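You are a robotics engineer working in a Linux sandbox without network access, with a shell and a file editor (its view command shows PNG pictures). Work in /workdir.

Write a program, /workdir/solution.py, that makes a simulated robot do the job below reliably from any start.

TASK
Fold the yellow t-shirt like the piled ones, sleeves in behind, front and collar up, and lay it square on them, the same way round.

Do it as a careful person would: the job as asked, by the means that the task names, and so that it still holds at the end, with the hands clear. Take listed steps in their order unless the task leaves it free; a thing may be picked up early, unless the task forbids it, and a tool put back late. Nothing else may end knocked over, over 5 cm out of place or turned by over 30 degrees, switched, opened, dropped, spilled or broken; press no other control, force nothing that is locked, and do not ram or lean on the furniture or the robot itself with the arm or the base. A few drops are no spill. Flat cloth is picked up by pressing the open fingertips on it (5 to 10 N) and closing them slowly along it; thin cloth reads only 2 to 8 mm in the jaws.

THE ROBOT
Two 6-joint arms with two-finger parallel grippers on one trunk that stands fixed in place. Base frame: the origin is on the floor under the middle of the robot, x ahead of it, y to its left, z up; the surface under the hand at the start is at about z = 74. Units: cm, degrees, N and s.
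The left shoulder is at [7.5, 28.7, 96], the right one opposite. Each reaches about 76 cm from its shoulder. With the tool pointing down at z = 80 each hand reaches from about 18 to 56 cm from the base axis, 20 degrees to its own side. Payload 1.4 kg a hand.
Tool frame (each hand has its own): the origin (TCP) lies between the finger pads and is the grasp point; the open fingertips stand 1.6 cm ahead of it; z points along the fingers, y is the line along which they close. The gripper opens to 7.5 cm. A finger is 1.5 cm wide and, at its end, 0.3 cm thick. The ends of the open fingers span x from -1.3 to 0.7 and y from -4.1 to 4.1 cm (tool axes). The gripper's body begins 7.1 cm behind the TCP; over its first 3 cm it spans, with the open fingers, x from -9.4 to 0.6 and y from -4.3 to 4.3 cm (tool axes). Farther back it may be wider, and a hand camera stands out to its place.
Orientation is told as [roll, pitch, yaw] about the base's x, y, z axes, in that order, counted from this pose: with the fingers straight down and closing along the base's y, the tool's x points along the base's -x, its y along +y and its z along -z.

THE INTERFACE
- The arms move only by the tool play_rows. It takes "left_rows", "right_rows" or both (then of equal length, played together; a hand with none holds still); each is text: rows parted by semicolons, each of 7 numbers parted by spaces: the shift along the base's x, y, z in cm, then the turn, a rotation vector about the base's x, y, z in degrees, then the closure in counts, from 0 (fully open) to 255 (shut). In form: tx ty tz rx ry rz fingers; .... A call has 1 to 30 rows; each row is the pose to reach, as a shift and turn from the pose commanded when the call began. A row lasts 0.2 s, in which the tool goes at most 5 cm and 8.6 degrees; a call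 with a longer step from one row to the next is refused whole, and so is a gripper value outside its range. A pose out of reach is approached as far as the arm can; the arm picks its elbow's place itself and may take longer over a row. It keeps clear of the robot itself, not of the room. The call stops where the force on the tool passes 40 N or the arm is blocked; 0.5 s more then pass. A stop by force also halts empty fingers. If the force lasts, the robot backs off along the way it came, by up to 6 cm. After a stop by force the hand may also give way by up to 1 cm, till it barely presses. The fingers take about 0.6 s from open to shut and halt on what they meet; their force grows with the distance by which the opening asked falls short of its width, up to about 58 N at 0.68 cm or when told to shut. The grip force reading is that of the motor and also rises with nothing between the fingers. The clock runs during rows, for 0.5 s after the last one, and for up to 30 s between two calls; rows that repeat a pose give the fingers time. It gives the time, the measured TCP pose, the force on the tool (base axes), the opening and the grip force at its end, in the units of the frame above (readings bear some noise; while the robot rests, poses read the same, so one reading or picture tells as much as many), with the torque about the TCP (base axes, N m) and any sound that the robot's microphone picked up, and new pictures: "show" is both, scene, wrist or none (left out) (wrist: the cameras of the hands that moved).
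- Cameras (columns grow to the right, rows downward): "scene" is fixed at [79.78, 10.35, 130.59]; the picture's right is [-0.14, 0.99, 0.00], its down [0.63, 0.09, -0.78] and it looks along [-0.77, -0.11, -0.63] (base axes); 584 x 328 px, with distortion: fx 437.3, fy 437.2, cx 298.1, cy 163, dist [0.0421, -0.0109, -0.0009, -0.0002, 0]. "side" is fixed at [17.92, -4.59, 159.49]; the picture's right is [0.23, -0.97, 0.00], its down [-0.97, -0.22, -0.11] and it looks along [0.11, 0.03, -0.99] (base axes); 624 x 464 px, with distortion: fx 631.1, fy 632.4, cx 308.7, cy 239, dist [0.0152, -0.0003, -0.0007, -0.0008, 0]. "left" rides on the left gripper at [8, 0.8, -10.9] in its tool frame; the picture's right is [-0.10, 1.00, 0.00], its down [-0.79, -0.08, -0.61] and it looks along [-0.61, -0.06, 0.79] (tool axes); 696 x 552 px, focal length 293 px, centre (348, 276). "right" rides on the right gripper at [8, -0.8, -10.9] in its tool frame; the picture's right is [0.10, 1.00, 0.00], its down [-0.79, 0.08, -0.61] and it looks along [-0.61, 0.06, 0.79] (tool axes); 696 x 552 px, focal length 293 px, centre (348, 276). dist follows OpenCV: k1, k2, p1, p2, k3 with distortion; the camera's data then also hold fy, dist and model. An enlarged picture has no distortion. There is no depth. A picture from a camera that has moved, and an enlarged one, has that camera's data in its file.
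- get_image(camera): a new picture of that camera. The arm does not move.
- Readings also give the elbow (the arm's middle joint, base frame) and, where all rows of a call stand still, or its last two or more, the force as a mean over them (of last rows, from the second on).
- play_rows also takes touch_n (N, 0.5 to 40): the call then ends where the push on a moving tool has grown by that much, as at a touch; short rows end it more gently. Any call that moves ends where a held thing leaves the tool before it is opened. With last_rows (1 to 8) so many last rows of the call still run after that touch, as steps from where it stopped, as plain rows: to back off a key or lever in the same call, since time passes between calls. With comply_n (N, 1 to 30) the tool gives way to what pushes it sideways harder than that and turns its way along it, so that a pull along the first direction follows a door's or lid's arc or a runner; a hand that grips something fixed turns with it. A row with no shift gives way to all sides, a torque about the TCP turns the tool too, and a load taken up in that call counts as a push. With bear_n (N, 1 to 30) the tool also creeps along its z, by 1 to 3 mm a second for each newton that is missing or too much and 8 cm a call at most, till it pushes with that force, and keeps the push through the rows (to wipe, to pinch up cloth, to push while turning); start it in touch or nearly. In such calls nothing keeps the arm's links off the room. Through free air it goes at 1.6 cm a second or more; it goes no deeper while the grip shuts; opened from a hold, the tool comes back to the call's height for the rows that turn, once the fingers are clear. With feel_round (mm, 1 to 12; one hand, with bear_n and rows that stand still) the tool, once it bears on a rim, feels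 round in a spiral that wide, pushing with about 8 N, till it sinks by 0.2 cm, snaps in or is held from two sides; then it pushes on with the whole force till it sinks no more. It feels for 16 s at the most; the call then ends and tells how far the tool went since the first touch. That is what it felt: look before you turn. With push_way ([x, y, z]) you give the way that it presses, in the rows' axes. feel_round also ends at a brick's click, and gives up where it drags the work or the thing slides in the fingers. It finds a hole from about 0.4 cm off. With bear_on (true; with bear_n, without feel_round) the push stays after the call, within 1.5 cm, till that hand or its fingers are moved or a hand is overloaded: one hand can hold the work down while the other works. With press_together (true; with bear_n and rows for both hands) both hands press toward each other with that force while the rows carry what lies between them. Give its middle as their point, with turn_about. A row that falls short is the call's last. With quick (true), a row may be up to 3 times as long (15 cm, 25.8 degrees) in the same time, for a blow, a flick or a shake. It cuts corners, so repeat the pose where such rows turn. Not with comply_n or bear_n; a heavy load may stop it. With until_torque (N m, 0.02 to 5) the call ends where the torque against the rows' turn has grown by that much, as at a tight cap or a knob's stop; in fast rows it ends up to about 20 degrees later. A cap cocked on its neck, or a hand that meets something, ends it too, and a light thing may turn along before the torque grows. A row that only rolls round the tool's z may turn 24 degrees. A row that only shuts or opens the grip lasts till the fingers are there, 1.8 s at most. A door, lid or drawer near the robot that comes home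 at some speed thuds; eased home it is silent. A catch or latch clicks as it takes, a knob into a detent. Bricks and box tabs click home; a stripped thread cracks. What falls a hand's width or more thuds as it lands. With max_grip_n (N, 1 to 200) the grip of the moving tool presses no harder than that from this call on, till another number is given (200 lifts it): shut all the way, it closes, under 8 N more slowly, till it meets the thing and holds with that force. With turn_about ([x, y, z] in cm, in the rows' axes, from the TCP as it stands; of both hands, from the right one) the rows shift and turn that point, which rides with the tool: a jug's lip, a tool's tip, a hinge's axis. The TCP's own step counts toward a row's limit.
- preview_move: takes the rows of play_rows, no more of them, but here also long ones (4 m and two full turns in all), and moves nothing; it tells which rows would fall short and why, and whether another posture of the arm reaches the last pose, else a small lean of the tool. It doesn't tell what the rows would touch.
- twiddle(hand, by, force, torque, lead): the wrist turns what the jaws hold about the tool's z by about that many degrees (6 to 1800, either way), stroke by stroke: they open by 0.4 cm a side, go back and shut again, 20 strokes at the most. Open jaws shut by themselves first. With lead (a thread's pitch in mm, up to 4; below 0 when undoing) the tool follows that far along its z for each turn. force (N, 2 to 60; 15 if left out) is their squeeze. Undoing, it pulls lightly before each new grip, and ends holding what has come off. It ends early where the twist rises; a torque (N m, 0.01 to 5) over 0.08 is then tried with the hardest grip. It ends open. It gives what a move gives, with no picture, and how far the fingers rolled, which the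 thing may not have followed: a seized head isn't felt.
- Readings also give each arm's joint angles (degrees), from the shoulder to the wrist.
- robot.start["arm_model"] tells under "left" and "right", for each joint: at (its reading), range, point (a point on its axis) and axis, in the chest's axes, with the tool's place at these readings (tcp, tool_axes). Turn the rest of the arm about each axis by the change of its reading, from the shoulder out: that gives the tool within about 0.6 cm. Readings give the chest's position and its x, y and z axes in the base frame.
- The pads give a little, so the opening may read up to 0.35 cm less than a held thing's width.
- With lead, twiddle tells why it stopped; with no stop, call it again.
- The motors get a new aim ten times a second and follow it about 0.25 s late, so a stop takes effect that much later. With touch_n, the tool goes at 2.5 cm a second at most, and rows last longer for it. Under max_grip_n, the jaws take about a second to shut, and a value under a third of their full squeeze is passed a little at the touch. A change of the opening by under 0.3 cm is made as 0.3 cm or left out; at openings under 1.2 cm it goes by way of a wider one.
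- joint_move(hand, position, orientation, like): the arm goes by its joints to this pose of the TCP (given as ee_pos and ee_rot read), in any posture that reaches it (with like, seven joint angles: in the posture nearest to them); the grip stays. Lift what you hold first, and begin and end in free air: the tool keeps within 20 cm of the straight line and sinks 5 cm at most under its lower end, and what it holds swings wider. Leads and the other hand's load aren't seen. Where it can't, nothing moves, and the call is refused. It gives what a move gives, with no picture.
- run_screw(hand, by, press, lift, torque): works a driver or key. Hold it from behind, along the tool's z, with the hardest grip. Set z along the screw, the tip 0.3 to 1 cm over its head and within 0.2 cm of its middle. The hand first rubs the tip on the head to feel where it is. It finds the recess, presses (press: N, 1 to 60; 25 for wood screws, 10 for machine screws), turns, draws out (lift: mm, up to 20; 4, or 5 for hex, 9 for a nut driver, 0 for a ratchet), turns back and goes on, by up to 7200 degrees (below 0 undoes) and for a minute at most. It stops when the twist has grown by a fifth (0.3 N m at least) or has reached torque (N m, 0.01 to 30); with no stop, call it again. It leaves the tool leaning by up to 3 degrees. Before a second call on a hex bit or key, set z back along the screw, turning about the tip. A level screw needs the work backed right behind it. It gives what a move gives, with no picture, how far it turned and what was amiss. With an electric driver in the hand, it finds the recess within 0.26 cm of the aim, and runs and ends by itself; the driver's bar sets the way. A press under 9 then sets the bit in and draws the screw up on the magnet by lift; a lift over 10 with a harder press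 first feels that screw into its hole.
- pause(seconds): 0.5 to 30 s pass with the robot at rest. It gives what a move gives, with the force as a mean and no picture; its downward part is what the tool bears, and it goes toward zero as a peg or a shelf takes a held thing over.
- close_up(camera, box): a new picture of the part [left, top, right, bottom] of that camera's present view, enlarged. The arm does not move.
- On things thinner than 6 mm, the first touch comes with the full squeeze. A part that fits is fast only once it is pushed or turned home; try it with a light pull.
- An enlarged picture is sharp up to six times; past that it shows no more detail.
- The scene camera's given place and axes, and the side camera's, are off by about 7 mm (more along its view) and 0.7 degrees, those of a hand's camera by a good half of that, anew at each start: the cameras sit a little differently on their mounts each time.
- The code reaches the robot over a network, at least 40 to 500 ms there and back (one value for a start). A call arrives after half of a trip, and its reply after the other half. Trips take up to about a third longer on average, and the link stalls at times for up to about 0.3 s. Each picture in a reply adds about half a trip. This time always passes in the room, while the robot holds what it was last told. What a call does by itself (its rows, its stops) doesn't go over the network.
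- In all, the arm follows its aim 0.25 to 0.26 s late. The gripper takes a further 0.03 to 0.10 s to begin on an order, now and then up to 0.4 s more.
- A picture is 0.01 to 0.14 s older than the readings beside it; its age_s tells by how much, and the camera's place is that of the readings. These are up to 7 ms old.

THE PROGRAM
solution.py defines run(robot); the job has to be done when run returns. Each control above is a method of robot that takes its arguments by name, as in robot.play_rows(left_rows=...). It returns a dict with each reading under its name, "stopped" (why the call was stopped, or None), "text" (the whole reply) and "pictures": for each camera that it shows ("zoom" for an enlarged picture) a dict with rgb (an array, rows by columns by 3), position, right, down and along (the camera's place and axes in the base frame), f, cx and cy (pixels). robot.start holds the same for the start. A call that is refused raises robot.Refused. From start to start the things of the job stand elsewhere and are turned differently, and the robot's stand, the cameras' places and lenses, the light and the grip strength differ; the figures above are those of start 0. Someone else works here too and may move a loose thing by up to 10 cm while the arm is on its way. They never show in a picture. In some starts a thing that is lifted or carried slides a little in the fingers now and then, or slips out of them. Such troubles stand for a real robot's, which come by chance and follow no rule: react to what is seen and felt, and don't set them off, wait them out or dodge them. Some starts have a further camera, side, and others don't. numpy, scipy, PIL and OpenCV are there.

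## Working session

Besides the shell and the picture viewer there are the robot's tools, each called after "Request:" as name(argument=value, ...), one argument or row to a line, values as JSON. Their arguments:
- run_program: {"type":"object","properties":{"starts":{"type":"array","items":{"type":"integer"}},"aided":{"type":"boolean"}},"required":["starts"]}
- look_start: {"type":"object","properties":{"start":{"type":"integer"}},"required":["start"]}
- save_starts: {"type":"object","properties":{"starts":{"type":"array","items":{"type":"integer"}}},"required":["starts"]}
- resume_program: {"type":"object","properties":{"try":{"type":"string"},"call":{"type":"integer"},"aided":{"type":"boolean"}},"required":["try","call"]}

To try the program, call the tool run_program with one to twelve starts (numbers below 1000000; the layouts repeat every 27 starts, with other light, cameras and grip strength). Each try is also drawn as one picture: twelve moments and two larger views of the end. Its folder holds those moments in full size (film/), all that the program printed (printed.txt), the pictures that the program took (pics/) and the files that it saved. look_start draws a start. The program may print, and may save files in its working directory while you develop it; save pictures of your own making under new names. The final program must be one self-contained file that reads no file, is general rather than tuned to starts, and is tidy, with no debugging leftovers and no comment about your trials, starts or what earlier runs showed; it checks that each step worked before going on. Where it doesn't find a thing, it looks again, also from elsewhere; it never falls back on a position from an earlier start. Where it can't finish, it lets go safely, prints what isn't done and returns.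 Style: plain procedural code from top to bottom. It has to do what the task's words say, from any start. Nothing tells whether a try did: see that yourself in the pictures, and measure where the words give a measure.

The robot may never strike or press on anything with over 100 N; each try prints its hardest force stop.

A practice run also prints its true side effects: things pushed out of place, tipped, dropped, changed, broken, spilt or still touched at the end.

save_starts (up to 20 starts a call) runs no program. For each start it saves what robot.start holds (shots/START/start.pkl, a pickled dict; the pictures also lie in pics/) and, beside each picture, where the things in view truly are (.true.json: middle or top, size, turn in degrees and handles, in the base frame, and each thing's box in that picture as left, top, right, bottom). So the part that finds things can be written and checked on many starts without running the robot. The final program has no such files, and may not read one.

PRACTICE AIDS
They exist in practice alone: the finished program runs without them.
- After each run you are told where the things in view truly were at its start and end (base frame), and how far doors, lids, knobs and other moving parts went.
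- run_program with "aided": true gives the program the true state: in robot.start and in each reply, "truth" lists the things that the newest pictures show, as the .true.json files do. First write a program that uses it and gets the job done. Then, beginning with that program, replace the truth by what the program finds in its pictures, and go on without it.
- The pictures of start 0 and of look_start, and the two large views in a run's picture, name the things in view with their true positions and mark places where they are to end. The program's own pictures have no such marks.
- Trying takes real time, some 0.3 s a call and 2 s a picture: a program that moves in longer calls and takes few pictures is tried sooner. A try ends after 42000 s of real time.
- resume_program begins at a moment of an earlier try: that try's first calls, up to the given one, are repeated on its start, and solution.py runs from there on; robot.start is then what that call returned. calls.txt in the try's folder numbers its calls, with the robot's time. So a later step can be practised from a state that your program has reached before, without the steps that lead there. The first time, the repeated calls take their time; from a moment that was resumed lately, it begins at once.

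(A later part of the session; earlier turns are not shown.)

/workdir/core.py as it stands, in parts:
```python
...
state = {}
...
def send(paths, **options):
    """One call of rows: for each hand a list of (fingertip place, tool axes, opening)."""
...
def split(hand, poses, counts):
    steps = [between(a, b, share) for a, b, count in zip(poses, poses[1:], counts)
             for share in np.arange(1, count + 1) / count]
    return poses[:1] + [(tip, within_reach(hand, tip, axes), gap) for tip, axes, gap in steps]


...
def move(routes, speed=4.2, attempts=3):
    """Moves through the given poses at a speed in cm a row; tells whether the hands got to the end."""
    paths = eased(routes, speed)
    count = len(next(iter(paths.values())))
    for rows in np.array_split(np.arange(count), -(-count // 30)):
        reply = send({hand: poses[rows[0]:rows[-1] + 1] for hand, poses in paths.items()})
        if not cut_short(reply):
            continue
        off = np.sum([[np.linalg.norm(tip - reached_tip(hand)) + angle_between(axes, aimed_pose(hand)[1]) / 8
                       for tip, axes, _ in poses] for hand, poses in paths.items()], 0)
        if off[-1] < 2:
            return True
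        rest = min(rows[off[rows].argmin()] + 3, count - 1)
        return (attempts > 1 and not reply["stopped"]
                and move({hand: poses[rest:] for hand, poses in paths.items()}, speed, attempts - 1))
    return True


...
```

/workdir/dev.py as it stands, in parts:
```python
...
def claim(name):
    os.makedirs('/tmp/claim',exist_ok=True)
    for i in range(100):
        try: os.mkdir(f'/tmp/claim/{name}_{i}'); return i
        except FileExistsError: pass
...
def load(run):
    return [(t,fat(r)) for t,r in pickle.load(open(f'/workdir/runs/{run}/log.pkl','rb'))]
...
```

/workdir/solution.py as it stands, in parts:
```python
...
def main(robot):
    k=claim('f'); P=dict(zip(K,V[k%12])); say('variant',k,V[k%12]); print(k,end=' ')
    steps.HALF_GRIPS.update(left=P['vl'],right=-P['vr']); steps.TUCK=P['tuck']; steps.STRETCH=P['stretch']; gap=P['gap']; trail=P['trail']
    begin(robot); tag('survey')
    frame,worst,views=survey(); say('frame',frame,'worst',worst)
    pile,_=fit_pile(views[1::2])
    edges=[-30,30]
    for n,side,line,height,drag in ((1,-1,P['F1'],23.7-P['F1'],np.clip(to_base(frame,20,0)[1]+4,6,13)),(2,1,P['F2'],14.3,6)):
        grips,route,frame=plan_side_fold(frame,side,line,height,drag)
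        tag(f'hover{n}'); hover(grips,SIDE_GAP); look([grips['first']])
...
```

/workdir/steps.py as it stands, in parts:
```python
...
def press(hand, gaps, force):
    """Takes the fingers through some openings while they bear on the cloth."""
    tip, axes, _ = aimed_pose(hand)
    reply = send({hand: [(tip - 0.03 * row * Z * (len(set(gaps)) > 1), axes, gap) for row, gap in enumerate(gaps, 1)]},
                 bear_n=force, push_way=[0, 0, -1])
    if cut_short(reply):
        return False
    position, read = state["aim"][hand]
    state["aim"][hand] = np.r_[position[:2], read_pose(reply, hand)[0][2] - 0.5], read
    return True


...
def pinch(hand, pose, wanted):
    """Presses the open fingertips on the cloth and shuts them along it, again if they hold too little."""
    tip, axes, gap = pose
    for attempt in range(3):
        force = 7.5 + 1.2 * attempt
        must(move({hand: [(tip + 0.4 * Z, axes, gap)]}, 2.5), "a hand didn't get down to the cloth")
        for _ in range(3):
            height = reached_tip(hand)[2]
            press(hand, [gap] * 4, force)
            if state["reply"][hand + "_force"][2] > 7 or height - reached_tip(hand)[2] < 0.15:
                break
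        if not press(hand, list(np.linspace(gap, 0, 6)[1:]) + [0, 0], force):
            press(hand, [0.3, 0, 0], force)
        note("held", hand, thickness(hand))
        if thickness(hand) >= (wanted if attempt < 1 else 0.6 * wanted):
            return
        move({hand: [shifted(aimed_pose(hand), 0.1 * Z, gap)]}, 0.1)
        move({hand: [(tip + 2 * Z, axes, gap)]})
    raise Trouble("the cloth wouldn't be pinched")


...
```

```bash
cd /workdir && ls -l --time-style=full-iso runs/011_start1 runs/011_start4 runs/011_start9 runs/011_start0| cut -c30-; for s in 4 9 0 18; do echo == $s; cat runs/011_start$s/printed.txt; tail -7 runs/011_start$s/trace.txt | cut -c1-200; done; tail -4 runs/011_start1/calls.txt | cut -c1-600
```

```text
 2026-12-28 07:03:18.262251924 +0000 pics
 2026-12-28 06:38:32.133605743 +0000 printed.txt
 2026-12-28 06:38:29.036998279 +0000 solution.py
 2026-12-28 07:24:43.692894813 +0000 trace.txt



962 1970-01-01 00:00:00.000000000 +0000 calls.txt
096 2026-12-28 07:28:01.014410839 +0000 film
914 1970-01-01 00:00:00.000000000 +0000 film.png
017 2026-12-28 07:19:35.955136600 +0000 log.pkl
096 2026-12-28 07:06:04.564029021 +0000 pics
 78 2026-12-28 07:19:35.946433521 +0000 printed.txt
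764 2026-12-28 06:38:05.335833032 +0000 solution.py
247 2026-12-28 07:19:35.961376431 +0000 state.pkl
442 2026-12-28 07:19:35.946433521 +0000 trace.txt



 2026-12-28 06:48:40.595056668 +0000 pics
 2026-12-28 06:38:32.498259721 +0000 printed.txt
 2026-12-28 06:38:28.725223269 +0000 solution.py
 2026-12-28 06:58:55.526489226 +0000 trace.txt



 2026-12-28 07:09:39.799331914 +0000 pics
 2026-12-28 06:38:06.284547964 +0000 printed.txt
 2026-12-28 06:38:05.164523744 +0000 solution.py
 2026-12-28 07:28:21.015535603 +0000 trace.txt
== 4
7 #31 [pinch2] play_rows n=8 t=56.8 real=937
    l tip=[60.41  9.1  74.85] rot=[-22.5, -13.5, 10.5] F=[-4.0, 0.1, 1.2] gap=0.35 g=42.8
    r tip=[29.17  2.44 78.25] rot=[0.7, 1.4, 9.9] F=[-3.2, -3.6, 0.7] gap=4.0 g=0.2
#32 [pinch2] play_rows n=4 t=58.2 real=1081
    r tip=[29.08  3.29 74.78] rot=[0.2, 1.9, 9.6] F=[-2.2, -3.4, 1.2] gap=4.0 g=0.1
#33 [pinch2] play_rows n=4 t=59.6 real=1223
    r tip=[29.14  3.36 74.19] rot=[0.3, 1.9, 9.5] F=[-0.93, -1.37, 5.96] gap=4.0 g=0.1
== 9
0 #51 [pinch3] play_rows n=7 t=102.1 real=2482
    l tip=[38.37  5.56 75.43] rot=[1.1, -46.4, -88.7] F=[2.2, -1.3, -1.1] gap=0.8 g=28.5
    r tip=[38.27 -4.15 78.78] rot=[-1.9, 31.4, -85.3] F=[-2.4, -0.6, 1.0] gap=7.45 g=0.1
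#52 [pinch3] play_rows n=4 t=104.1 real=2811
    r tip=[38.52 -2.99 75.14] rot=[-1.6, 31.4, -85.5] F=[-2.1, -1.1, 1.9] gap=7.15 g=0.0
#53 [pinch3] play_rows n=4 t=105.5 real=3015
    r tip=[38.63 -2.48 74.75] rot=[-1.1, 33.3, -85.1] F=[-2.56, -1.97, 5.67] gap=7.15 g=0.1
== 0
6 #51 [pinch3] play_rows n=7 t=104.9 real=2363
    l tip=[38.51  5.39 75.3 ] rot=[3.1, -43.5, -91.7] F=[0.5, -0.2, -1.1] gap=0.68 g=58.5
    r tip=[38.06 -4.15 78.91] rot=[-1.3, 32.3, -85.4] F=[-0.9, -0.7, 1.8] gap=7.2 g=0.1
#52 [pinch3] play_rows n=4 t=106.3 real=2487
    r tip=[38.37 -3.23 75.2 ] rot=[-1.3, 32.2, -85.8] F=[-1.9, -0.6, 1.8] gap=7.2 g=0.1
#53 [pinch3] play_rows n=4 t=107.8 real=2772
    r tip=[38.54 -2.77 74.6 ] rot=[-0.8, 33.7, -85.4] F=[-2.23, -2.04, 5.44] gap=7.2 g=0.0
== 18
5 #46 [hover3] play_rows n=17 t=89.1 real=1920
    l tip=[42.76  5.34 81.55] rot=[-2.1, -41.3, -85.5] F=[0.1, 1.6, 1.2] gap=7.2 g=0.1
    r tip=[ 44.74 -21.81  87.76] rot=[7.3, 34.2, -77.4] F=[-0.4, -0.2, 1.3] gap=7.2 g=0.1
#48 [pinch3] play_rows n=5 t=90.9 real=1964
    l tip=[42.47  5.23 75.06] rot=[-2.7, -41.9, -85.2] F=[-0.9, 0.2, 2.9] gap=7.2 g=0.0
#49 [pinch3] play_rows n=4 t=92.2 real=2069
    l tip=[42.6   4.59 74.85] rot=[-2.7, -44.0, -85.6] F=[-1.71, 1.72, 7.22] gap=7.2 g=0.1
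46 86.0 s play_rows
47 86.0 s get_image
48 88.2 s play_rows
49 89.6 s play_rows
```

```bash
cd /workdir && for s in 19 18 4; do grep '^#' runs/010_start$s/trace.txt | awk '{print $1,$2,$4,$5,$6}' | tail -22 | tr '\n' ';' ; echo; done; grep -n "bear_n" runs/010_start19/calls.txt | tail -3 | cut -c1-700
```

```text
#42 [apex2] n=9 t=88.7 real=1259;#44 [laid2] n=13 t=92.6 real=1384;#45 [open2] n=6 t=94.5 real=1449;#46 [open2] n=4 t=96.7 real=1454;#47 [after2] n=15 t=100.7 real=1463;#50 [hover3] n=23 t=107.5 real=1477;#52 [pinch3] n=5 t=109.7 real=1499;#53 [pinch3] n=3 t=111.1 real=1538;#54 [pinch3] n=7 t=119.3 real=1837;#55 [pinch3] n=5 t=121.1 real=1961;#56 [pinch3] n=5 t=122.9 real=2078;#57 [pinch3] n=4 t=125.0 real=2211;#58 [pinch3] n=3 t=126.4 real=2293;#59 [pinch3] n=7 t=134.8 real=2614;#60 [apex3] n=12 t=138.1 real=2693;#62 [over3] n=13 t=141.9 real=2771;#64 [laid3] n=15 t=146.2 real=2857;#65 [open3] n=6 t=148.2 real=2894;#66 [open3] n=4 t=150.3 real=2914;#67 [away] n=11 t=153.3 real=2918;#68 [after3] n=7 t=155.6 real=2921;#70 [after3] n=13 t=159.7 real=2927;
#42 [apex2] n=9 t=74.5 real=900;#44 [laid2] n=13 t=77.8 real=1013;#45 [open2] n=6 t=79.6 real=1048;#46 [open2] n=4 t=81.7 real=1052;#47 [after2] n=15 t=85.4 real=1059;#50 [hover3] n=24 t=92.0 real=1073;#52 [pinch3] n=5 t=94.3 real=1111;#53 [pinch3] n=3 t=95.5 real=1143;#54 [pinch3] n=7 t=98.1 real=1215;#55 [pinch3] n=5 t=99.6 real=1265;#56 [pinch3] n=5 t=101.2 real=1317;#57 [pinch3] n=4 t=102.6 real=1373;#58 [pinch3] n=3 t=103.8 real=1427;#59 [pinch3] n=7 t=106.8 real=1543;#60 [apex3] n=12 t=109.8 real=1675;#62 [over3] n=17 t=114.0 real=1847;#64 [laid3] n=15 t=117.7 real=2116;#65 [open3] n=6 t=119.5 real=2224;#66 [open3] n=4 t=120.9 real=2277;#67 [away] n=11 t=123.7 real=2283;#68 [after3] n=7 t=125.7 real=2287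;#70 [after3] n=13 t=129.1 real=2297;
#42 [apex2] n=9 t=82.4 real=1101;#44 [laid2] n=12 t=85.7 real=1187;#45 [open2] n=6 t=87.5 real=1213;#46 [open2] n=4 t=89.4 real=1218;#47 [after2] n=15 t=93.1 real=1224;#50 [hover3] n=24 t=99.7 real=1238;#52 [pinch3] n=5 t=101.5 real=1255;#53 [pinch3] n=3 t=102.8 real=1285;#54 [pinch3] n=7 t=106.0 real=1383;#55 [pinch3] n=5 t=107.7 real=1445;#56 [pinch3] n=5 t=109.3 real=1491;#57 [pinch3] n=4 t=111.2 real=1540;#58 [pinch3] n=3 t=112.5 real=1579;#59 [pinch3] n=7 t=119.9 real=1815;#60 [apex3] n=12 t=122.9 real=1967;#62 [over3] n=15 t=126.7 real=2151;#64 [laid3] n=16 t=130.8 real=2346;#65 [open3] n=6 t=132.9 real=2424;#66 [open3] n=4 t=134.8 real=2428;#67 [away] n=10 t=137.4 real=2433;#68 [after3] n=6 t=139.3 real=2437;#70 [after3] n=13 t=142.8 real=2447;
```

```bash
cd /workdir && cat > rate.py <<'E'
import sys,re,glob,collections
for d in sorted(sum([glob.glob(f'runs/{r}_start*') for r in sys.argv[1:]],[])):
    try: L=[re.match(r'#(\d+) \[(\w+)\] (\w+) n=(\d+) t=([\d.]+) real=(\d+)',l) for l in open(d+'/trace.txt')]
    except: continue
    L=[m.groups() for m in L if m]; S=collections.OrderedDict(); big=0
    for a,b in zip(L,L[1:]):
        s=S.setdefault(b[1],[0,0]); s[0]+=float(b[4])-float(a[4]); s[1]+=int(b[5])-int(a[5]); big=max(big,int(b[5])-int(a[5]))
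    print(d[5:],' '.join(f'{k}:{v[1]/max(v[0],.1):.0f}' for k,v in S.items() if k[:4] in('hove','pinc','apex','laid','over')),'max',big)
E
python3 rate.py 010 011; grep -A1 'pinch3' runs/011_start9/trace.txt | cut -c1-150 | head -30
```

```text
010_start0 hover1:2 pinch1:19 apex1:21 laid1:18 hover2:2 pinch2:22 apex2:37 laid2:29 hover3:2 pinch3:27 apex3:58 over3:47 max 249
010_start1 hover1:2 pinch1:20 apex1:22 laid1:18 hover2:2 pinch2:16 apex2:28 laid2:32 hover3:3 pinch3:32 apex3:35 over3:62 max 177
010_start17 hover1:3 pinch1:20 apex1:23 laid1:20 hover2:2 pinch2:25 apex2:30 laid2:26 hover3:3 pinch3:31 apex3:51 over3:33 max 360
010_start18 hover1:2 pinch1:21 apex1:21 laid1:18 hover2:2 pinch2:19 apex2:34 laid2:34 hover3:2 pinch3:32 apex3:44 over3:41 laid3:73 max 269
010_start19 hover1:3 pinch1:22 apex1:19 laid1:19 hover2:2 pinch2:27 apex2:24 laid2:32 hover3:2 pinch3:42 apex3:24 over3:21 laid3:20 max 321
010_start20 hover1:2 pinch1:20 apex1:22 laid1:20 hover2:2 pinch2:25 apex2:28 laid2:24 hover3:2 pinch3:45 apex3:23 max 526
010_start22 hover1:2 pinch1:19 apex1:23 laid1:18 hover2:2 pinch2:21 apex2:38 laid2:29 hover3:2 pinch3:25 apex3:27 over3:36 laid3:58 max 226
010_start23 hover1:2 pinch1:19 apex1:23 laid1:20 hover2:2 pinch2:19 apex2:30 laid2:36 hover3:2 pinch3:32 apex3:35 over3:53 laid3:59 max 298
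010_start24 hover1:2 pinch1:19 apex1:25 laid1:21 hover2:2 pinch2:20 apex2:33 laid2:36 hover3:2 pinch3:23 apex3:23 over3:20 laid3:26 max 197
010_start4 hover1:2 pinch1:20 apex1:17 laid1:17 hover2:2 pinch2:24 apex2:26 laid2:26 hover3:2 pinch3:29 apex3:51 over3:48 laid3:48 max 236
010_start5 hover1:2 pinch1:22 apex1:27 laid1:20 hover2:2 pinch2:25 apex2:36 laid2:31 hover3:2 pinch3:32 max 113
010_start9 hover1:2 pinch1:20 apex1:20 laid1:18 hover2:2 pinch2:21 apex2:37 laid2:27 hover3:2 pinch3:23 apex3:28 over3:32 laid3:57 max 234
011_start0 hover1:3 pinch1:22 apex1:22 laid1:19 hover2:2 pinch2:23 apex2:62 laid2:78 hover3:4 pinch3:78 max 560
011_start1 hover1:3 pinch1:22 apex1:31 laid1:23 hover2:2 pinch2:29 apex2:103 laid2:82 hover3:4 pinch3:60 max 262
011_start12 hover1:3 pinch1:24 apex1:21 laid1:20 hover2:2 pinch2:36 apex2:70 laid2:91 hover3:4 pinch3:59 max 299
011_start17 hover1:3 pinch1:25 apex1:24 laid1:22 hover2:2 pinch2:46 apex2:88 laid2:83 hover3:4 pinch3:42 max 274
011_start18 hover1:3 pinch1:23 apex1:34 laid1:25 hover2:2 pinch2:43 apex2:68 laid2:86 hover3:4 pinch3:48 max 288
011_start19 hover1:2 pinch1:26 apex1:25 laid1:26 hover2:2 pinch2:61 apex2:73 laid2:77 hover3:4 pinch3:81 max 268
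011_start20 hover1:2 pinch1:23 apex1:25 laid1:24 hover2:3 pinch2:52 apex2:77 laid2:74 hover3:4 pinch3:42 max 245
011_start22 hover1:3 pinch1:23 apex1:26 laid1:22 hover2:3 pinch2:42 apex2:73 laid2:85 hover3:4 pinch3:42 max 280
011_start23 hover1:3 pinch1:27 apex1:25 laid1:26 hover2:2 pinch2:46 apex2:93 laid2:79 hover3:4 pinch3:60 max 252
011_start24 hover1:3 pinch1:23 apex1:26 laid1:24 hover2:2 pinch2:42 apex2:83 laid2:75 hover3:3 pinch3:56 max 505
011_start4 hover1:2 pinch1:24 apex1:24 laid1:23 hover2:2 pinch2:47 max 144
011_start9 hover1:2 pinch1:22 apex1:24 laid1:23 hover2:2 pinch2:40 apex2:59 laid2:85 hover3:4 pinch3:95 max 329
#48 [pinch3] play_rows n=5 t=95.6 real=1941
    l tip=[37.92  6.02 75.23] rot=[-0.4, -45.1, -87.6] F=[-1.1, 1.2, 5.4] gap=7.2 g=0.0
#49 [pinch3] play_rows n=4 t=97.1 real=2049
    l tip=[38.11  5.59 75.16] rot=[0.1, -46.5, -88.2] F=[-1.41, 2.2, 8.22] gap=7.2 g=0.1
#50 [pinch3] play_rows n=7 t=100.1 real=2324
    l tip=[38.54  5.08 75.14] rot=[1.9, -48.1, -89.9] F=[0.6, 1.6, 11.5] gap=0.8 g=28.3
--
#51 [pinch3] play_rows n=7 t=102.1 real=2482
    l tip=[38.37  5.56 75.43] rot=[1.1, -46.4, -88.7] F=[2.2, -1.3, -1.1] gap=0.8 g=28.5
--
#52 [pinch3] play_rows n=4 t=104.1 real=2811
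    r tip=[38.52 -2.99 75.14] rot=[-1.6, 31.4, -85.5] F=[-2.1, -1.1, 1.9] gap=7.15 g=0.0
#53 [pinch3] play_rows n=4 t=105.5 real=3015
    r tip=[38.63 -2.48 74.75] rot=[-1.1, 33.3, -85.1] F=[-2.56, -1.97, 5.67] gap=7.15 g=0.1
```

```bash
cd /workdir && cat > clos.py <<'E'
import sys,re,glob
for d in sorted(sum([glob.glob(f'runs/{r}_start*') for r in sys.argv[1:]],[])):
    try: T=open(d+'/trace.txt').read().split('\n')
    except: continue
    out=[];pt=pr=0
    for i,l in enumerate(T):
        m=re.search(r'#(\d+) \[(\w+)\] (\w+) n=(\d+) t=([\d.]+) real=(\d+)',l)
        if not m: continue
        t,r=float(m[5]),int(m[6])
        if m[2].startswith('pinch') and m[4]=='7' and i+2<len(T) and not T[i+2].startswith('    r') :
            g=re.search(r'gap=([\d.]+) g=([\d.]+)',T[i+1]); out.append(f"{m[2][-1]}:{t-pt:.1f}s/{r-pr}/{g[1]}/{float(g[2]):.0f}")
        pt,pr=t,r
    print(d[5:],' '.join(out))
E
python3 clos.py 010 011; grep -n -A3 '#54 ' runs/010_start19/trace.txt | cut -c1-200; python3 - <<'E'
import sys; sys.path.insert(0,'/workdir')
from dev import *
L=pickle.load(open('/workdir/runs/010_start19/log.pkl','rb'))
print(L[54][1]['text'][:1200])
E
```

```text
010_start0 1:3.0s/68/0.4/58 1:3.0s/75/0.29/58 2:2.5s/43/0.34/52 2:3.0s/105/0.31/55 3:8.0s/242/0.4/19 3:7.4s/236/0.52/58
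010_start1 1:2.9s/86/0.32/42 1:2.2s/46/0.32/40 2:2.6s/38/0.32/54 2:2.4s/56/0.29/50 3:2.8s/83/0.4/52 3:3.8s/172/0.5/56
010_start17 1:3.1s/80/0.29/52 1:2.9s/75/0.29/49 2:2.1s/38/0.35/52 2:7.5s/263/0.29/52 3:3.3s/83/0.09/50 3:8.5s/360/0.64/22
010_start18 1:2.9s/82/0.28/49 1:3.0s/73/0.3/55 2:2.9s/50/0.32/57 2:2.8s/82/0.3/42 3:2.6s/72/0.6/45 3:3.0s/116/0.52/42
010_start19 1:3.2s/93/0.32/45 1:7.2s/187/0.45/9 2:3.2s/91/0.32/49 2:3.3s/107/0.32/45 3:8.2s/299/0.8/21 3:8.4s/321/0.77/23
010_start20 1:2.4s/64/0.32/51 1:3.1s/75/0.27/60 2:3.3s/60/0.3/60 2:2.6s/108/0.27/60 3:8.2s/294/0.65/22 3:8.0s/526/0.78/27
010_start22 1:2.9s/81/0.32/58 1:2.3s/55/0.32/57 2:3.2s/61/0.32/59 2:2.1s/79/0.24/57 3:7.9s/226/0.5/14 3:2.9s/83/1.3/1
010_start23 1:2.4s/69/0.3/45 1:2.3s/48/0.32/53 2:2.4s/43/0.32/44 2:2.5s/78/0.3/44 3:3.4s/86/0.46/58 3:8.0s/298/0.67/16
010_start24 1:2.2s/56/0.3/49 1:2.2s/52/0.32/54 2:3.0s/55/0.32/55 2:2.6s/82/0.3/55 3:2.7s/67/0.19/55 3:7.2s/197/0.23/55
010_start4 1:7.0s/176/0.55/6 1:2.8s/64/0.32/52 2:3.0s/60/0.29/35 2:3.5s/124/0.29/53 3:3.2s/98/0.42/53 3:7.4s/236/0.2/28
010_start5 1:2.4s/64/0.29/54 1:2.6s/70/0.32/55 2:3.2s/56/0.32/55 2:2.2s/96/0.36/48 3:2.9s/113/0.58/36
010_start9 1:3.0s/77/0.3/47 1:3.0s/75/0.3/52 2:2.9s/54/0.33/52 2:3.1s/101/0.23/52 3:3.6s/82/0.0/39 3:8.3s/234/0.42/10
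011_start0 1:3.3s/73/0.25/58 1:2.3s/75/0.34/46 2:2.8s/61/0.31/58 2:2.5s/82/0.31/58 3:7.6s/560/0.68/58
011_start1 1:2.9s/65/0.32/41 1:2.9s/90/0.29/40 2:2.6s/63/0.32/41 2:2.4s/105/0.32/49
011_start12 1:3.1s/74/0.29/50 1:3.2s/102/0.31/60 2:3.1s/66/0.31/54 2:3.2s/287/0.29/60
011_start17 1:3.1s/75/0.29/52 1:3.1s/109/0.32/44 2:3.1s/99/0.32/52 2:3.1s/248/0.32/52
011_start18 1:2.6s/46/0.28/57 1:2.0s/75/0.3/49 2:2.5s/79/0.32/56 2:2.7s/288/0.34/49
011_start19 1:7.4s/199/0.32/52 1:2.6s/78/0.32/52 2:3.2s/248/0.32/52 2:3.2s/268/0.32/52
011_start20 1:3.0s/74/0.3/52 1:3.0s/102/0.32/57 2:3.0s/102/0.3/60 2:2.6s/233/0.3/38
011_start22 1:2.3s/62/0.3/51 1:3.0s/102/0.28/54 2:3.1s/85/0.32/58 2:2.5s/276/0.32/49
011_start23 1:2.2s/54/0.3/56 1:2.8s/105/0.35/36 2:2.9s/97/0.28/48 2:2.9s/225/0.3/56
011_start24 1:3.0s/66/0.29/55 1:2.5s/94/0.32/55 2:3.0s/77/0.32/55 2:7.2s/505/0.49/6
011_start4 1:2.8s/61/0.29/53 1:2.0s/78/0.31/53 2:3.4s/128/0.36/44
011_start9 1:7.2s/164/0.25/52 1:2.4s/86/0.3/52 2:2.4s/63/0.33/51 2:3.0s/285/0.3/51 3:3.0s/275/0.8/28
131:#54 [pinch3] play_rows n=7 t=119.3 real=1837
132-    l tip=[41.74  4.68 74.95] rot=[-0.4, -45.5, -80.5] F=[-1.2, 1.4, 9.7] gap=0.8 g=20.6
133-#55 [pinch3] play_rows n=5 t=121.1 real=1961
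134-    l tip=[41.51  5.1  75.3 ] rot=[-0.9, -44.0, -79.6] F=[1.8, -0.4, -2.2] gap=0.77 g=19.9
time: 119.3
left_ee_pos: [41.64, 5.9, 75.71]
left_ee_rot: [-0.4, -45.5, -80.5]
left_force: [-1.2, 1.4, 9.7]
left_moment: [0.04, -0.01, -0.03]
left_finger_gap: 0.8
left_grasp_force: 20.6
left_joint angles: [24.2, 38.3, 0.0, 117.1, -4.5, 53.3, -46.6]
left_elbow: [22.69, 22.5, 116.69]
right_ee_pos: [44.86, -23.8, 89.04]
right_ee_rot: [-1.0, 30.3, -78.9]
right_force: [2.6, -0.6, -1.0]
right_moment: [-0.06, 0.02, 0.03]
right_finger_gap: 7.46
right_grasp_force: 0.0
right_joint angles: [-7.8, 41.0, 0.0, 80.0, 70.8, 61.9, 67.9]
right_elbow: [25.09, -32.61, 115.91]
left joints allow a turn about the tool's z of: [70.0, -170.0]
chest position: [-0.01, -0.01, 96.0]
chest axes: [[1.0, 0.0, 0.0002], [0.0, 1.0, 0.0], [-0.0002, 0.0, 1.0]]
```

```bash
cd /workdir && python3 - <<'E'
s=open('steps.py').read()
s=s.replace('''    reply = send({hand: [(tip - 0.03 * row * Z * (len(set(gaps)) > 1), axes, gap) for row, gap in enumerate(gaps, 1)]},
                 bear_n=force, push_way=[0, 0, -1])
''','''    reply = send({hand: [(tip, axes, gap) for gap in gaps]}, bear_n=force, push_way=[0, 0, -1])
''')
s=s.replace('''        if not press(hand, list(np.linspace(gap, 0, 6)[1:]) + [0, 0], force):
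            press(hand, [0.3, 0, 0], force)
''','''        press(hand, np.linspace(gap, 1.6, 4)[1:], force)
        if not press(hand, [0], force):
            press(hand, [0], force)
''')
open('steps.py','w').write(s)
s=open('core.py').read()
s=s.replace('''    for rows in np.array_split(np.arange(count), -(-count // 30)):
''','''    most = 30 if min(state["gap"].values()) > 0 else 8
    for rows in np.array_split(np.arange(count), -(-count // most)):
''')
open('core.py','w').write(s)
s=open('solution.py').read().replace("claim('f')","claim('g')")
open('solution.py','w').write(s)
E
cat fk.sh; cat fake.py | head -80
```

```text
#!/bin/bash
# dry run on two cores
sed 's#/tmp/fk#/tmp/fk2#' fake.py > fake2.py
A=(); B=(); i=0; for n in "$@"; do if ((i++%2)); then B+=($n); else A+=($n); fi; done
python3 fake.py ${A[@]} > /tmp/a.txt 2>&1 & python3 fake2.py ${B[@]} > /tmp/b.txt 2>&1; wait
cp /tmp/fk2/trace?*.txt /tmp/fk/ 2>/dev/null; rm -f /tmp/fk2/trace?*.txt; cat /tmp/a.txt /tmp/b.txt | cut -c1-220
"""Kinematic stand-in: checks that the program's code runs and its rows are legal."""
import pickle,sys,os,numpy as np,json
from scipy.spatial.transform import Rotation as Ro
import core,vis
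from core import *
class Fake:
    class Refused(Exception): pass
    def __init__(s,n):
        s.start=pickle.load(open(f'/workdir/shots/{n}/start.pkl','rb')); s.r=dict(s.start); s.n=n
        th={}
        for c in ('left','right','scene','side'):
            try:
                for t in json.load(open(f'/workdir/shots/{n}/pics/000_{c}.true.json'))['things']: th[t['name']]=t
            except FileNotFoundError: pass
        s.start['truth']=s.r['truth']=list(th.values()); s.p={h:read_pose(s.start,h) for h in HANDS}; s.worst=99; s.bad={}
        from tmpl import frame
        o,u,v=frame([t for t in th.values() if 'yellow' in t['name']][0]); s.frame=np.r_[o,np.degrees(np.arctan2(u[1],u[0]))]
        B=[t for t in th.values() if 'blue' in t['name']][0]; s.pile=np.r_[B['centre'][:2],B['yaw']+90]
        s.mount={h:(s.p[h][1].T@(s.start['pictures'][h]['position']-s.p[h][0]),s.p[h][1].T@vis.axes(s.start['pictures'][h])) for h in HANDS}
    def play_rows(s,**k):
        tr={h:[(s.p[h][0]+s.p[h][1]@TIP,s.p[h][1])] for h in HANDS}
        for h in HANDS:
            if h+'_rows' not in k: continue
            R=np.array([[float(x) for x in r.split()] for r in k[h+'_rows'].split(';')]); assert len(R)<=30
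            p0,A0=s.p[h]; p,A=p0,A0
            for r in R:
                q,B=p0+r[:3],Ro.from_rotvec(r[3:6],degrees=True).as_matrix()@A0
                assert np.linalg.norm(q-p)<=5 and angle_between(A,B)<=8.6 and 0<=r[6]<=255,(h,np.linalg.norm(q-p),angle_between(A,B))
                p,A=q,B; tr[h].append((p+A@TIP,A)); m=linkage(h,p,A)[2].min()
                if m<1: import dev; t=dev.D['tag']+':j'+h[0]+str(linkage(h,p,A)[2].argmin()); s.bad[t]=round(min(s.bad.get(t,9),m))
                s.worst=min(s.worst,m)
            s.p[h]=p,A; s.r[h+'_ee_pos']=list(p); s.r[h+'_ee_rot']=list(Ro.from_matrix(A@DOWN).as_euler('xyz',degrees=True))
            s.r[h+"_finger_gap"]=max(.5,7.5*(1-R[-1,6]/255))
        for i in range(len(R)):
            B=[balls(h,*tr[h][min(i,len(tr[h])-1)]) for h in HANDS]; c=arm_clearance(*B).min(); d=min(room_clearance(b).min() for b in B)
            import dev; t=dev.D['tag']
            if c<3.5: s.bad[t+':arm']=round(min(s.bad.get(t+':arm',9),c),1)
            if d<.3: s.bad[t+':room']=round(min(s.bad.get(t+':room',9),d),1)
        s.r['time']+=.2*len(R)+.5
        return {**s.r,'stopped':None,'pictures':{},'text':''}
    def pause(s,seconds): return {**s.r,'stopped':None,'pictures':{}}
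    def get_image(s,camera):
        c=dict(s.start['pictures'][camera])
        if camera in HANDS:
            p,A=s.p[camera]; c['position']=p+A@s.mount[camera][0]; c['right'],c['down'],c['along']=(A@s.mount[camera][1]).T
            im=np.full((552,696,3),190,np.uint8)
            for f,poly,z,col in ((s.frame,mirrored(SHIRT_HALF),CLOTH,(180,140,30)),(s.pile,mirrored(FOLDED_HALF),77.3,(70,120,150))):
                uv,d=vis.proj(c,np.array([to_base(f,a,b,z) for a,b in poly]))
                if d.min()>1: cv2.fillPoly(im,[uv.round().astype(np.int32)],col)
            c['rgb']=im
        return {'pictures':{camera:c}}
if __name__=='__main__':
    os.makedirs('/tmp/fk',exist_ok=True); os.chdir('/tmp/fk')
    import solution,steps,dev
    solution.claim=lambda _:n
    for n in map(int,sys.argv[1:]):
        R=Fake(n)
        steps.calibrate=lambda v,f:({h:np.zeros(18) for h in HANDS},R.frame,mirrored(SHIRT_HALF),.1)
        def loc(frame,edges):
            x,y,_=to_base(frame,20,0); steps.travel(steps.both(min(x,44),y,16,94,-76)); return frame,edges,0
        solution.locate=loc
        open('trace.txt','w'); solution.run(R); print(n,'room',round(R.worst),'time',round(R.r['time']),{k:float(v) for k,v in R.bad.items()}); os.rename('trace.txt',f'trace{n}.txt')
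```

Request:
run_program(
  starts=[17,18,22,0,1,4,9,23,24,19,20,12],
  aided=true,
)

```text
start 17: the program ran to its end; ended at 168 s after 83 calls; force stops 0; side effects: none; picture: runs/012_start17/film.png
truly, at the start (base frame, cm): yellow t-shirt middle [43.7, 5.1, 74.2], its own corners (two of the hem, then the upper outer ends) [[24.7, 22.0, 74.2], [21.8, -8.0, 74.2], [51.5, -18.8, 74.3], [55.9, 27.0, 74.3]], the middle of its top edge [61.6, 3.3, 74.2], 100% lying open; folded blue t-shirt middle [34.4, -38.4, 77.0], turned -92.0 degrees; folded red t-shirt middle [35.0, -37.9, 75.0], turned -94.0 degrees; washing basket middle [51.8, 44.8, 77.5], turned -90.0 degrees
truly, at the end (base frame, cm): yellow t-shirt middle [33.7, -39.0, 79.6], its own corners (two of the hem, then the upper outer ends) [[42.2, -36.0, 79.2], [40.6, -41.9, 78.6], [38.7, -40.0, 80.1], [39.4, -40.8, 80.5]], the middle of its top edge [42.8, -40.2, 78.2], 28% lying open; folded blue t-shirt middle [34.4, -38.4, 77.0], turned -92.0 degrees; folded red t-shirt middle [35.0, -37.9, 75.0], turned -94.0 degrees
5

start 18: the program ran to its end; ended at 165 s after 85 calls; force stops 0; side effects: none; picture: runs/012_start18/film.png
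truly, at the start (base frame, cm): yellow t-shirt middle [43.2, 5.8, 74.2], its own corners (two of the hem, then the upper outer ends) [[21.8, 19.7, 74.2], [23.6, -10.4, 74.2], [54.6, -16.5, 74.3], [51.9, 29.4, 74.3]], the middle of its top edge [61.2, 6.9, 74.2], 100% lying open; folded blue t-shirt middle [32.9, -37.8, 77.0], turned -72.0 degrees; folded red t-shirt middle [33.2, -36.7, 75.0], turned -74.0 degrees; washing basket middle [51.8, 49.8, 77.5], turned -90.0 degrees
truly, at the end (base frame, cm): yellow t-shirt middle [33.1, -37.6, 79.4], its own corners (two of the hem, then the upper outer ends) [[38.4, -28.1, 78.4], [40.8, -37.5, 78.5], [38.5, -35.6, 78.6], [39.4, -34.2, 78.3]], the middle of its top edge [41.8, -33.9, 78.2], 30% lying open; folded blue t-shirt middle [32.9, -37.8, 77.0], turned -72.0 degrees; folded red t-shirt middle [33.2, -36.7, 75.0], turned -74.0 degrees
10

start 22: the program ran to its end; ended at 168 s after 84 calls; force stops 0; side effects: none; picture: runs/012_start22/film.png
truly, at the start (base frame, cm): yellow t-shirt middle [48.1, 5.1, 74.2], its own corners (two of the hem, then the upper outer ends) [[25.7, 17.2, 74.2], [29.8, -12.7, 74.2], [61.2, -16.3, 74.3], [54.9, 29.2, 74.3]], the middle of its top edge [65.9, 7.5, 74.2], 100% lying open; folded blue t-shirt middle [36.9, -35.7, 77.0], turned -75.0 degrees; folded red t-shirt middle [37.3, -34.7, 75.0], turned -78.0 degrees
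truly, at the end (base frame, cm): yellow t-shirt middle [37.0, -35.6, 79.6], its own corners (two of the hem, then the upper outer ends) [[45.0, -29.4, 78.5], [42.8, -40.7, 79.3], [42.4, -34.8, 79.5], [42.9, -35.9, 79.8]], the middle of its top edge [46.3, -32.7, 78.1], 28% lying open; folded blue t-shirt middle [36.9, -35.7, 77.0], turned -76.0 degrees; folded red t-shirt middle [37.3, -34.7, 75.0], turned -78.0 degrees
8

start 0: the program ran to its end; ended at 147 s after 83 calls; force stops 0; side effects: none; picture: runs/012_start0/film.png
truly, at the start (base frame, cm): yellow t-shirt middle [40.6, 5.2, 74.2], its own corners (two of the hem, then the upper outer ends) [[19.6, 19.6, 74.2], [20.6, -10.5, 74.2], [51.5, -17.4, 74.3], [49.9, 28.6, 74.3]], the middle of its top edge [58.6, 5.8, 74.2], 100% lying open; folded blue t-shirt middle [37.0, -39.2, 77.0], turned -66.0 degrees; folded red t-shirt middle [37.2, -38.2, 75.0], turned -68.0 degrees
truly, at the end (base frame, cm): yellow t-shirt middle [37.5, -40.1, 79.4], its own corners (two of the hem, then the upper outer ends) [[41.7, -34.8, 78.6], [44.4, -41.0, 78.4], [42.5, -36.1, 78.4], [44.0, -40.7, 79.7]], the middle of its top edge [47.1, -36.1, 77.1], 30% lying open; folded blue t-shirt middle [37.0, -39.2, 77.0], turned -66.0 degrees; folded red t-shirt middle [37.2, -38.2, 75.0], turned -68.0 degrees
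0

start 1: the program ran to its end; ended at 158 s after 83 calls; force stops 0; side effects: none; picture: runs/012_start1/film.png
truly, at the start (base frame, cm): yellow t-shirt middle [39.9, 2.8, 74.2], its own corners (two of the hem, then the upper outer ends) [[20.2, 18.9, 74.2], [18.6, -11.1, 74.2], [48.7, -20.7, 74.3], [51.2, 25.2, 74.3]], the middle of its top edge [57.9, 1.8, 74.2], 100% lying open; folded blue t-shirt middle [33.4, -41.2, 77.0], turned -65.0 degrees; folded red t-shirt middle [33.6, -40.2, 75.0], turned -68.0 degrees; washing basket middle [46.8, 44.8, 77.5], turned -90.0 degrees
truly, at the end (base frame, cm): yellow t-shirt middle [34.4, -41.6, 79.6], its own corners (two of the hem, then the upper outer ends) [[39.2, -35.2, 78.4], [42.2, -42.8, 78.5], [38.0, -40.6, 78.8], [41.6, -39.8, 78.2]], the middle of its top edge [43.8, -39.0, 77.5], 29% lying open; folded blue t-shirt middle [33.4, -41.2, 77.0], turned -65.0 degrees; folded red t-shirt middle [33.6, -40.2, 75.0], turned -68.0 degrees
3

start 4: the program ran to its end; ended at 157 s after 83 calls; force stops 0; side effects: none; picture: runs/012_start4/film.png
truly, at the start (base frame, cm): yellow t-shirt middle [46.0, 11.1, 74.2], its own corners (two of the hem, then the upper outer ends) [[23.5, 23.0, 74.2], [27.9, -6.8, 74.2], [59.3, -10.2, 74.3], [52.6, 35.3, 74.3]], the middle of its top edge [63.8, 13.7, 74.2], 100% lying open; folded blue t-shirt middle [42.8, -34.1, 77.0], turned -79.0 degrees; folded red t-shirt middle [43.2, -33.1, 75.0], turned -82.0 degrees; washing basket middle [56.8, 49.8, 77.5], turned -90.0 degrees
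truly, at the end (base frame, cm): yellow t-shirt middle [43.1, -34.9, 79.1], its own corners (two of the hem, then the upper outer ends) [[51.0, -28.5, 78.5], [52.0, -41.5, 78.1], [49.8, -37.3, 79.1], [48.8, -34.1, 78.7]], the middle of its top edge [52.3, -31.7, 78.3], 32% lying open; folded blue t-shirt middle [42.8, -34.1, 77.0], turned -79.0 degrees; folded red t-shirt middle [43.2, -33.1, 75.0], turned -82.0 degrees
9

start 9: the program ran to its end; ended at 164 s after 83 calls; force stops 0; side effects: none; picture: runs/012_start9/film.png
truly, at the start (base frame, cm): yellow t-shirt middle [40.1, 7.8, 74.2], its own corners (two of the hem, then the upper outer ends) [[19.1, 22.2, 74.2], [20.1, -7.9, 74.2], [50.9, -14.8, 74.3], [49.4, 31.2, 74.3]], the middle of its top edge [58.1, 8.4, 74.2], 100% lying open; folded blue t-shirt middle [40.6, -34.9, 77.0], turned -85.0 degrees; folded red t-shirt middle [41.2, -34.1, 75.0], turned -87.0 degrees
truly, at the end (base frame, cm): yellow t-shirt middle [40.0, -36.1, 79.8], its own corners (two of the hem, then the upper outer ends) [[43.9, -33.2, 78.6], [45.9, -38.2, 78.3], [45.2, -35.5, 78.2], [46.2, -38.0, 80.4]], the middle of its top edge [50.5, -33.6, 78.2], 29% lying open; folded blue t-shirt middle [40.6, -34.9, 77.0], turned -85.0 degrees; folded red t-shirt middle [41.2, -34.2, 75.0], turned -88.0 degrees
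6

start 23: the program ran to its end; ended at 151 s after 82 calls; force stops 0; side effects: none; picture: runs/012_start23/film.png
truly, at the start (base frame, cm): yellow t-shirt middle [43.9, 8.2, 74.2], its own corners (two of the hem, then the upper outer ends) [[22.3, 21.7, 74.2], [24.6, -8.3, 74.2], [55.7, -13.9, 74.3], [52.2, 32.0, 74.3]], the middle of its top edge [61.8, 9.6, 74.2], 100% lying open; folded blue t-shirt middle [40.2, -34.3, 77.0], turned -80.0 degrees; folded red t-shirt middle [40.7, -33.4, 75.0], turned -83.0 degrees
truly, at the end (base frame, cm): yellow t-shirt middle [40.3, -34.8, 79.5], its own corners (two of the hem, then the upper outer ends) [[46.8, -31.0, 79.1], [49.4, -38.8, 79.4], [45.8, -34.0, 79.7], [47.2, -34.8, 79.7]], the middle of its top edge [49.9, -33.5, 78.2], 30% lying open; folded blue t-shirt middle [40.2, -34.3, 77.0], turned -80.0 degrees; folded red t-shirt middle [40.6, -33.4, 75.0], turned -83.0 degrees
11

start 24: the program ran to its end; ended at 23 s after 14 calls; force stops 0; side effects: kid tee is still touched; picture: runs/012_start24/film.png
truly, at the start (base frame, cm): yellow t-shirt middle [42.7, 4.4, 74.2], its own corners (two of the hem, then the upper outer ends) [[20.2, 16.3, 74.2], [24.6, -13.5, 74.2], [56.0, -16.9, 74.3], [49.3, 28.6, 74.3]], the middle of its top edge [60.5, 7.0, 74.2], 100% lying open; folded blue t-shirt middle [35.1, -40.5, 77.0], turned -75.0 degrees; folded red t-shirt middle [35.5, -39.5, 75.0], turned -78.0 degrees
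truly, at the end (base frame, cm): yellow t-shirt middle [43.6, 4.1, 74.2], its own corners (two of the hem, then the upper outer ends) [[21.3, 16.0, 74.2], [25.6, -13.8, 74.2], [57.4, -15.4, 74.2], [50.5, 27.8, 74.2]], the middle of its top edge [61.3, 6.0, 74.2], 100% lying open; washing basket middle [51.8, 44.8, 77.5], turned -90.0 degrees; folded red t-shirt middle [35.5, -39.5, 75.0], turned -78.0 degrees; folded blue t-shirt middle [35.1, -40.5, 77.0], turned -75.0 degrees
2 pinch1 Refused: the controller broke the call off; the robot may have moved

start 19: the simulator could not run this start; take another

start 20: the program ran to its end; ended at 171 s after 84 calls; force stops 0; side effects: none; picture: runs/012_start20/film.png
truly, at the start (base frame, cm): yellow t-shirt middle [42.3, 14.3, 74.2], its own corners (two of the hem, then the upper outer ends) [[20.1, 26.8, 74.2], [23.7, -3.1, 74.2], [55.0, -7.4, 74.3], [49.6, 38.3, 74.3]], the middle of its top edge [60.2, 16.4, 74.2], 100% lying open; folded blue t-shirt middle [33.5, -26.7, 77.0], turned -121.0 degrees; folded red t-shirt middle [33.6, -26.2, 75.0], turned -124.0 degrees; washing basket middle [51.8, 54.8, 77.5], turned -90.0 degrees
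truly, at the end (base frame, cm): yellow t-shirt middle [33.3, -26.4, 79.8], its own corners (two of the hem, then the upper outer ends) [[41.8, -30.0, 78.8], [35.3, -31.7, 78.3], [35.5, -31.3, 79.3], [37.6, -30.9, 78.2]], the middle of its top edge [42.9, -30.6, 78.3], 28% lying open; folded blue t-shirt middle [33.5, -26.7, 77.0], turned -121.0 degrees; folded red t-shirt middle [33.6, -26.2, 75.0], turned -124.0 degrees
7

start 12: the program ran to its end; ended at 153 s after 83 calls; force stops 0; side effects: none; picture: runs/012_start12/film.png
truly, at the start (base frame, cm): yellow t-shirt middle [45.2, 1.9, 74.2], its own corners (two of the hem, then the upper outer ends) [[24.9, 17.3, 74.2], [24.5, -12.8, 74.2], [54.9, -21.3, 74.3], [55.6, 24.7, 74.3]], the middle of its top edge [63.2, 1.6, 74.2], 100% lying open; folded blue t-shirt middle [43.2, -41.2, 77.0], turned -60.0 degrees; folded red t-shirt middle [43.2, -40.6, 75.0], turned -62.0 degrees
truly, at the end (base frame, cm): yellow t-shirt middle [42.6, -41.3, 79.7], its own corners (two of the hem, then the upper outer ends) [[49.3, -37.1, 78.7], [51.3, -42.9, 79.1], [48.2, -40.0, 80.2], [48.9, -42.3, 80.5]], the middle of its top edge [51.4, -39.5, 78.2], 27% lying open; folded blue t-shirt middle [41.9, -40.5, 77.0], turned -65.0 degrees; folded red t-shirt middle [42.1, -39.6, 75.0], turned -68.0 degrees
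4
```

```bash
cd /workdir; python3 rate.py 012; for s in 24 19; do ls -l --time-style=full-iso runs/012_start$s | cut -c30-; grep -v '^way\|^grips' runs/012_start$s/trace.txt | tail -32 | head -14| cut -c1-200; tail -4 runs/012_start$s/trace.txt | cut -c1-200; done
```

```text
012_start0 hover1:5 pinch1:87 apex1:84 laid1:61 hover2:3 pinch2:53 apex2:57 laid2:42 hover3:3 pinch3:46 apex3:58 over3:50 laid3:50 max 288
012_start1 hover1:5 pinch1:78 apex1:53 laid1:47 hover2:4 pinch2:50 apex2:36 laid2:40 hover3:3 pinch3:49 apex3:39 over3:42 laid3:46 max 499
012_start12 hover1:5 pinch1:81 apex1:90 laid1:65 hover2:3 pinch2:46 apex2:45 laid2:62 hover3:3 pinch3:51 apex3:65 over3:50 laid3:56 max 201
012_start17 hover1:5 pinch1:81 apex1:46 laid1:46 hover2:3 pinch2:43 apex2:42 laid2:41 hover3:2 pinch3:50 apex3:44 over3:47 laid3:28 max 519
012_start18 hover1:5 pinch1:74 apex1:64 laid1:49 hover2:3 pinch2:47 apex2:36 laid2:39 hover3:3 pinch3:47 apex3:49 over3:29 laid3:22 max 479
012_start19 hover1:5 pinch1:66 max 238
012_start20 hover1:4 pinch1:79 apex1:49 laid1:51 hover2:3 pinch2:41 apex2:49 laid2:53 hover3:2 pinch3:45 apex3:49 over3:37 laid3:23 max 492
012_start22 hover1:5 pinch1:77 apex1:68 laid1:48 hover2:3 pinch2:44 apex2:43 laid2:34 hover3:2 pinch3:48 apex3:34 over3:38 laid3:41 max 337
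012_start23 hover1:5 pinch1:79 apex1:65 laid1:53 hover2:3 pinch2:49 apex2:42 laid2:41 hover3:2 pinch3:48 apex3:46 over3:36 laid3:40 max 470
012_start24 hover1:5 pinch1:65 max 151
012_start4 hover1:5 pinch1:78 apex1:72 laid1:77 hover2:3 pinch2:47 apex2:45 laid2:41 hover3:2 pinch3:52 apex3:35 over3:37 laid3:49 max 420
012_start9 hover1:5 pinch1:71 apex1:87 laid1:77 hover2:3 pinch2:48 apex2:42 laid2:34 hover3:2 pinch3:48 apex3:41 over3:49 laid3:28 max 434

242 1970-01-01 00:00:00.000000000 +0000 calls.txt
096 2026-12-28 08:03:08.770316182 +0000 film
503 1970-01-01 00:00:00.000000000 +0000 film.png
677 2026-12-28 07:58:34.989711273 +0000 log.pkl
096 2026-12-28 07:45:06.943510201 +0000 pics
 78 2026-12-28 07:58:34.982328477 +0000 printed.txt
764 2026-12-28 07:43:55.668507316 +0000 solution.py
247 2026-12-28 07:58:34.992162994 +0000 state.pkl
074 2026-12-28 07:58:34.978328477 +0000 trace.txt
    r tip=[56.59 -1.16 81.43] rot=[0.4, -25.6, 14.8] F=[-5.9, -3.0, 0.5] gap=4.01 g=0.0
#12 [pinch1] play_rows n=5 t=15.5 real=132
    r tip=[56.85 -1.33 74.69] rot=[0.1, -24.6, 14.0] F=[1.6, 1.5, 0.7] gap=4.01 g=0.1
#13 [pinch1] play_rows n=4 t=16.8 real=283
    r tip=[56.86 -1.3  74.46] rot=[0.1, -24.9, 13.9] F=[0.96, 1.19, 8.3] gap=4.01 g=0.1
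Traceback (most recent call last):
  File "/workdir/dev.py", line 58, in guarded
    try: fn(Logged(robot))
         ~~^^^^^^^^^^^^^^^
  File "solution.py", line 22, in main
    tag(f'pinch{n}'); grasp(grips,SIDE_GAP,.2)
                      ~~~~~^^^^^^^^^^^^^^^^^^^
  File "/workdir/steps.py", line 209, in grasp
    pinch(first, poses[first], wanted)
Refused: the controller broke the call off; the robot may have moved


 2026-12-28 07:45:20.263252433 +0000 pics
 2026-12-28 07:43:55.969517759 +0000 printed.txt
 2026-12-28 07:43:54.820636823 +0000 solution.py
 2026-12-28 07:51:59.406376638 +0000 trace.txt
variant 1 (7.8, 9, 4.5, 4.5, 7.2, 0, 0, 2)
#1 [survey] play_rows n=5 t=2.2 real=8
    l tip=[28.28 21.48 99.38] rot=[0.0, -0.4, -0.5] F=[2.8, -0.8, 1.7] gap=7.49 g=0.1
    r tip=[28.25 -2.48 99.55] rot=[2.3, -2.4, 0.3] F=[-2.3, -2.5, -1.9] gap=7.49 g=0.0
#4 [survey] play_rows n=8 t=5.7 real=24
    l tip=[35.79 23.57 88.73] rot=[0.0, 0.3, -38.9] F=[-0.3, -0.9, 2.0] gap=7.49 g=0.0
    r tip=[35.76 -4.56 88.6 ] rot=[0.0, 0.3, 38.8] F=[-1.0, -0.1, 2.3] gap=7.49 g=0.1
#7 [survey] play_rows n=7 t=8.9 real=41
    l tip=[40.19 25.54 94.  ] rot=[0.6, -0.1, -74.8] F=[-4.4, 0.8, -1.0] gap=7.49 g=0.0
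    r tip=[40.1  -6.31 94.  ] rot=[-0.8, -0.9, 74.8] F=[-3.3, -1.7, -1.3] gap=7.49 g=0.1
frame [21.25  5.37 12.92] worst 0.08555163386444131
#10 [hover1] play_rows n=14 t=17.3 real=80
    l tip=[57.77 25.17 87.34] rot=[-0.2, -18.7, 10.9] F=[-2.2, 0.2, 0.2] gap=4.03 g=0.1
    r tip=[25.71 -1.92 81.15] rot=[-1.0, 6.4, 14.5] F=[3.5, 1.8, 0.1] gap=3.95 g=0.0
#13 [pinch1] play_rows n=4 t=21.2 real=245
    r tip=[25.64 -1.74 74.38] rot=[-0.2, 6.7, 13.8] F=[-0.04, -0.85, 7.73] gap=3.95 g=0.0
#14 [pinch1] play_rows n=3 t=23.4 real=483
    r tip=[25.49 -1.65 74.38] rot=[0.0, 6.9, 13.9] F=[1.18, -0.09, 9.81] gap=1.44 g=2.1
```

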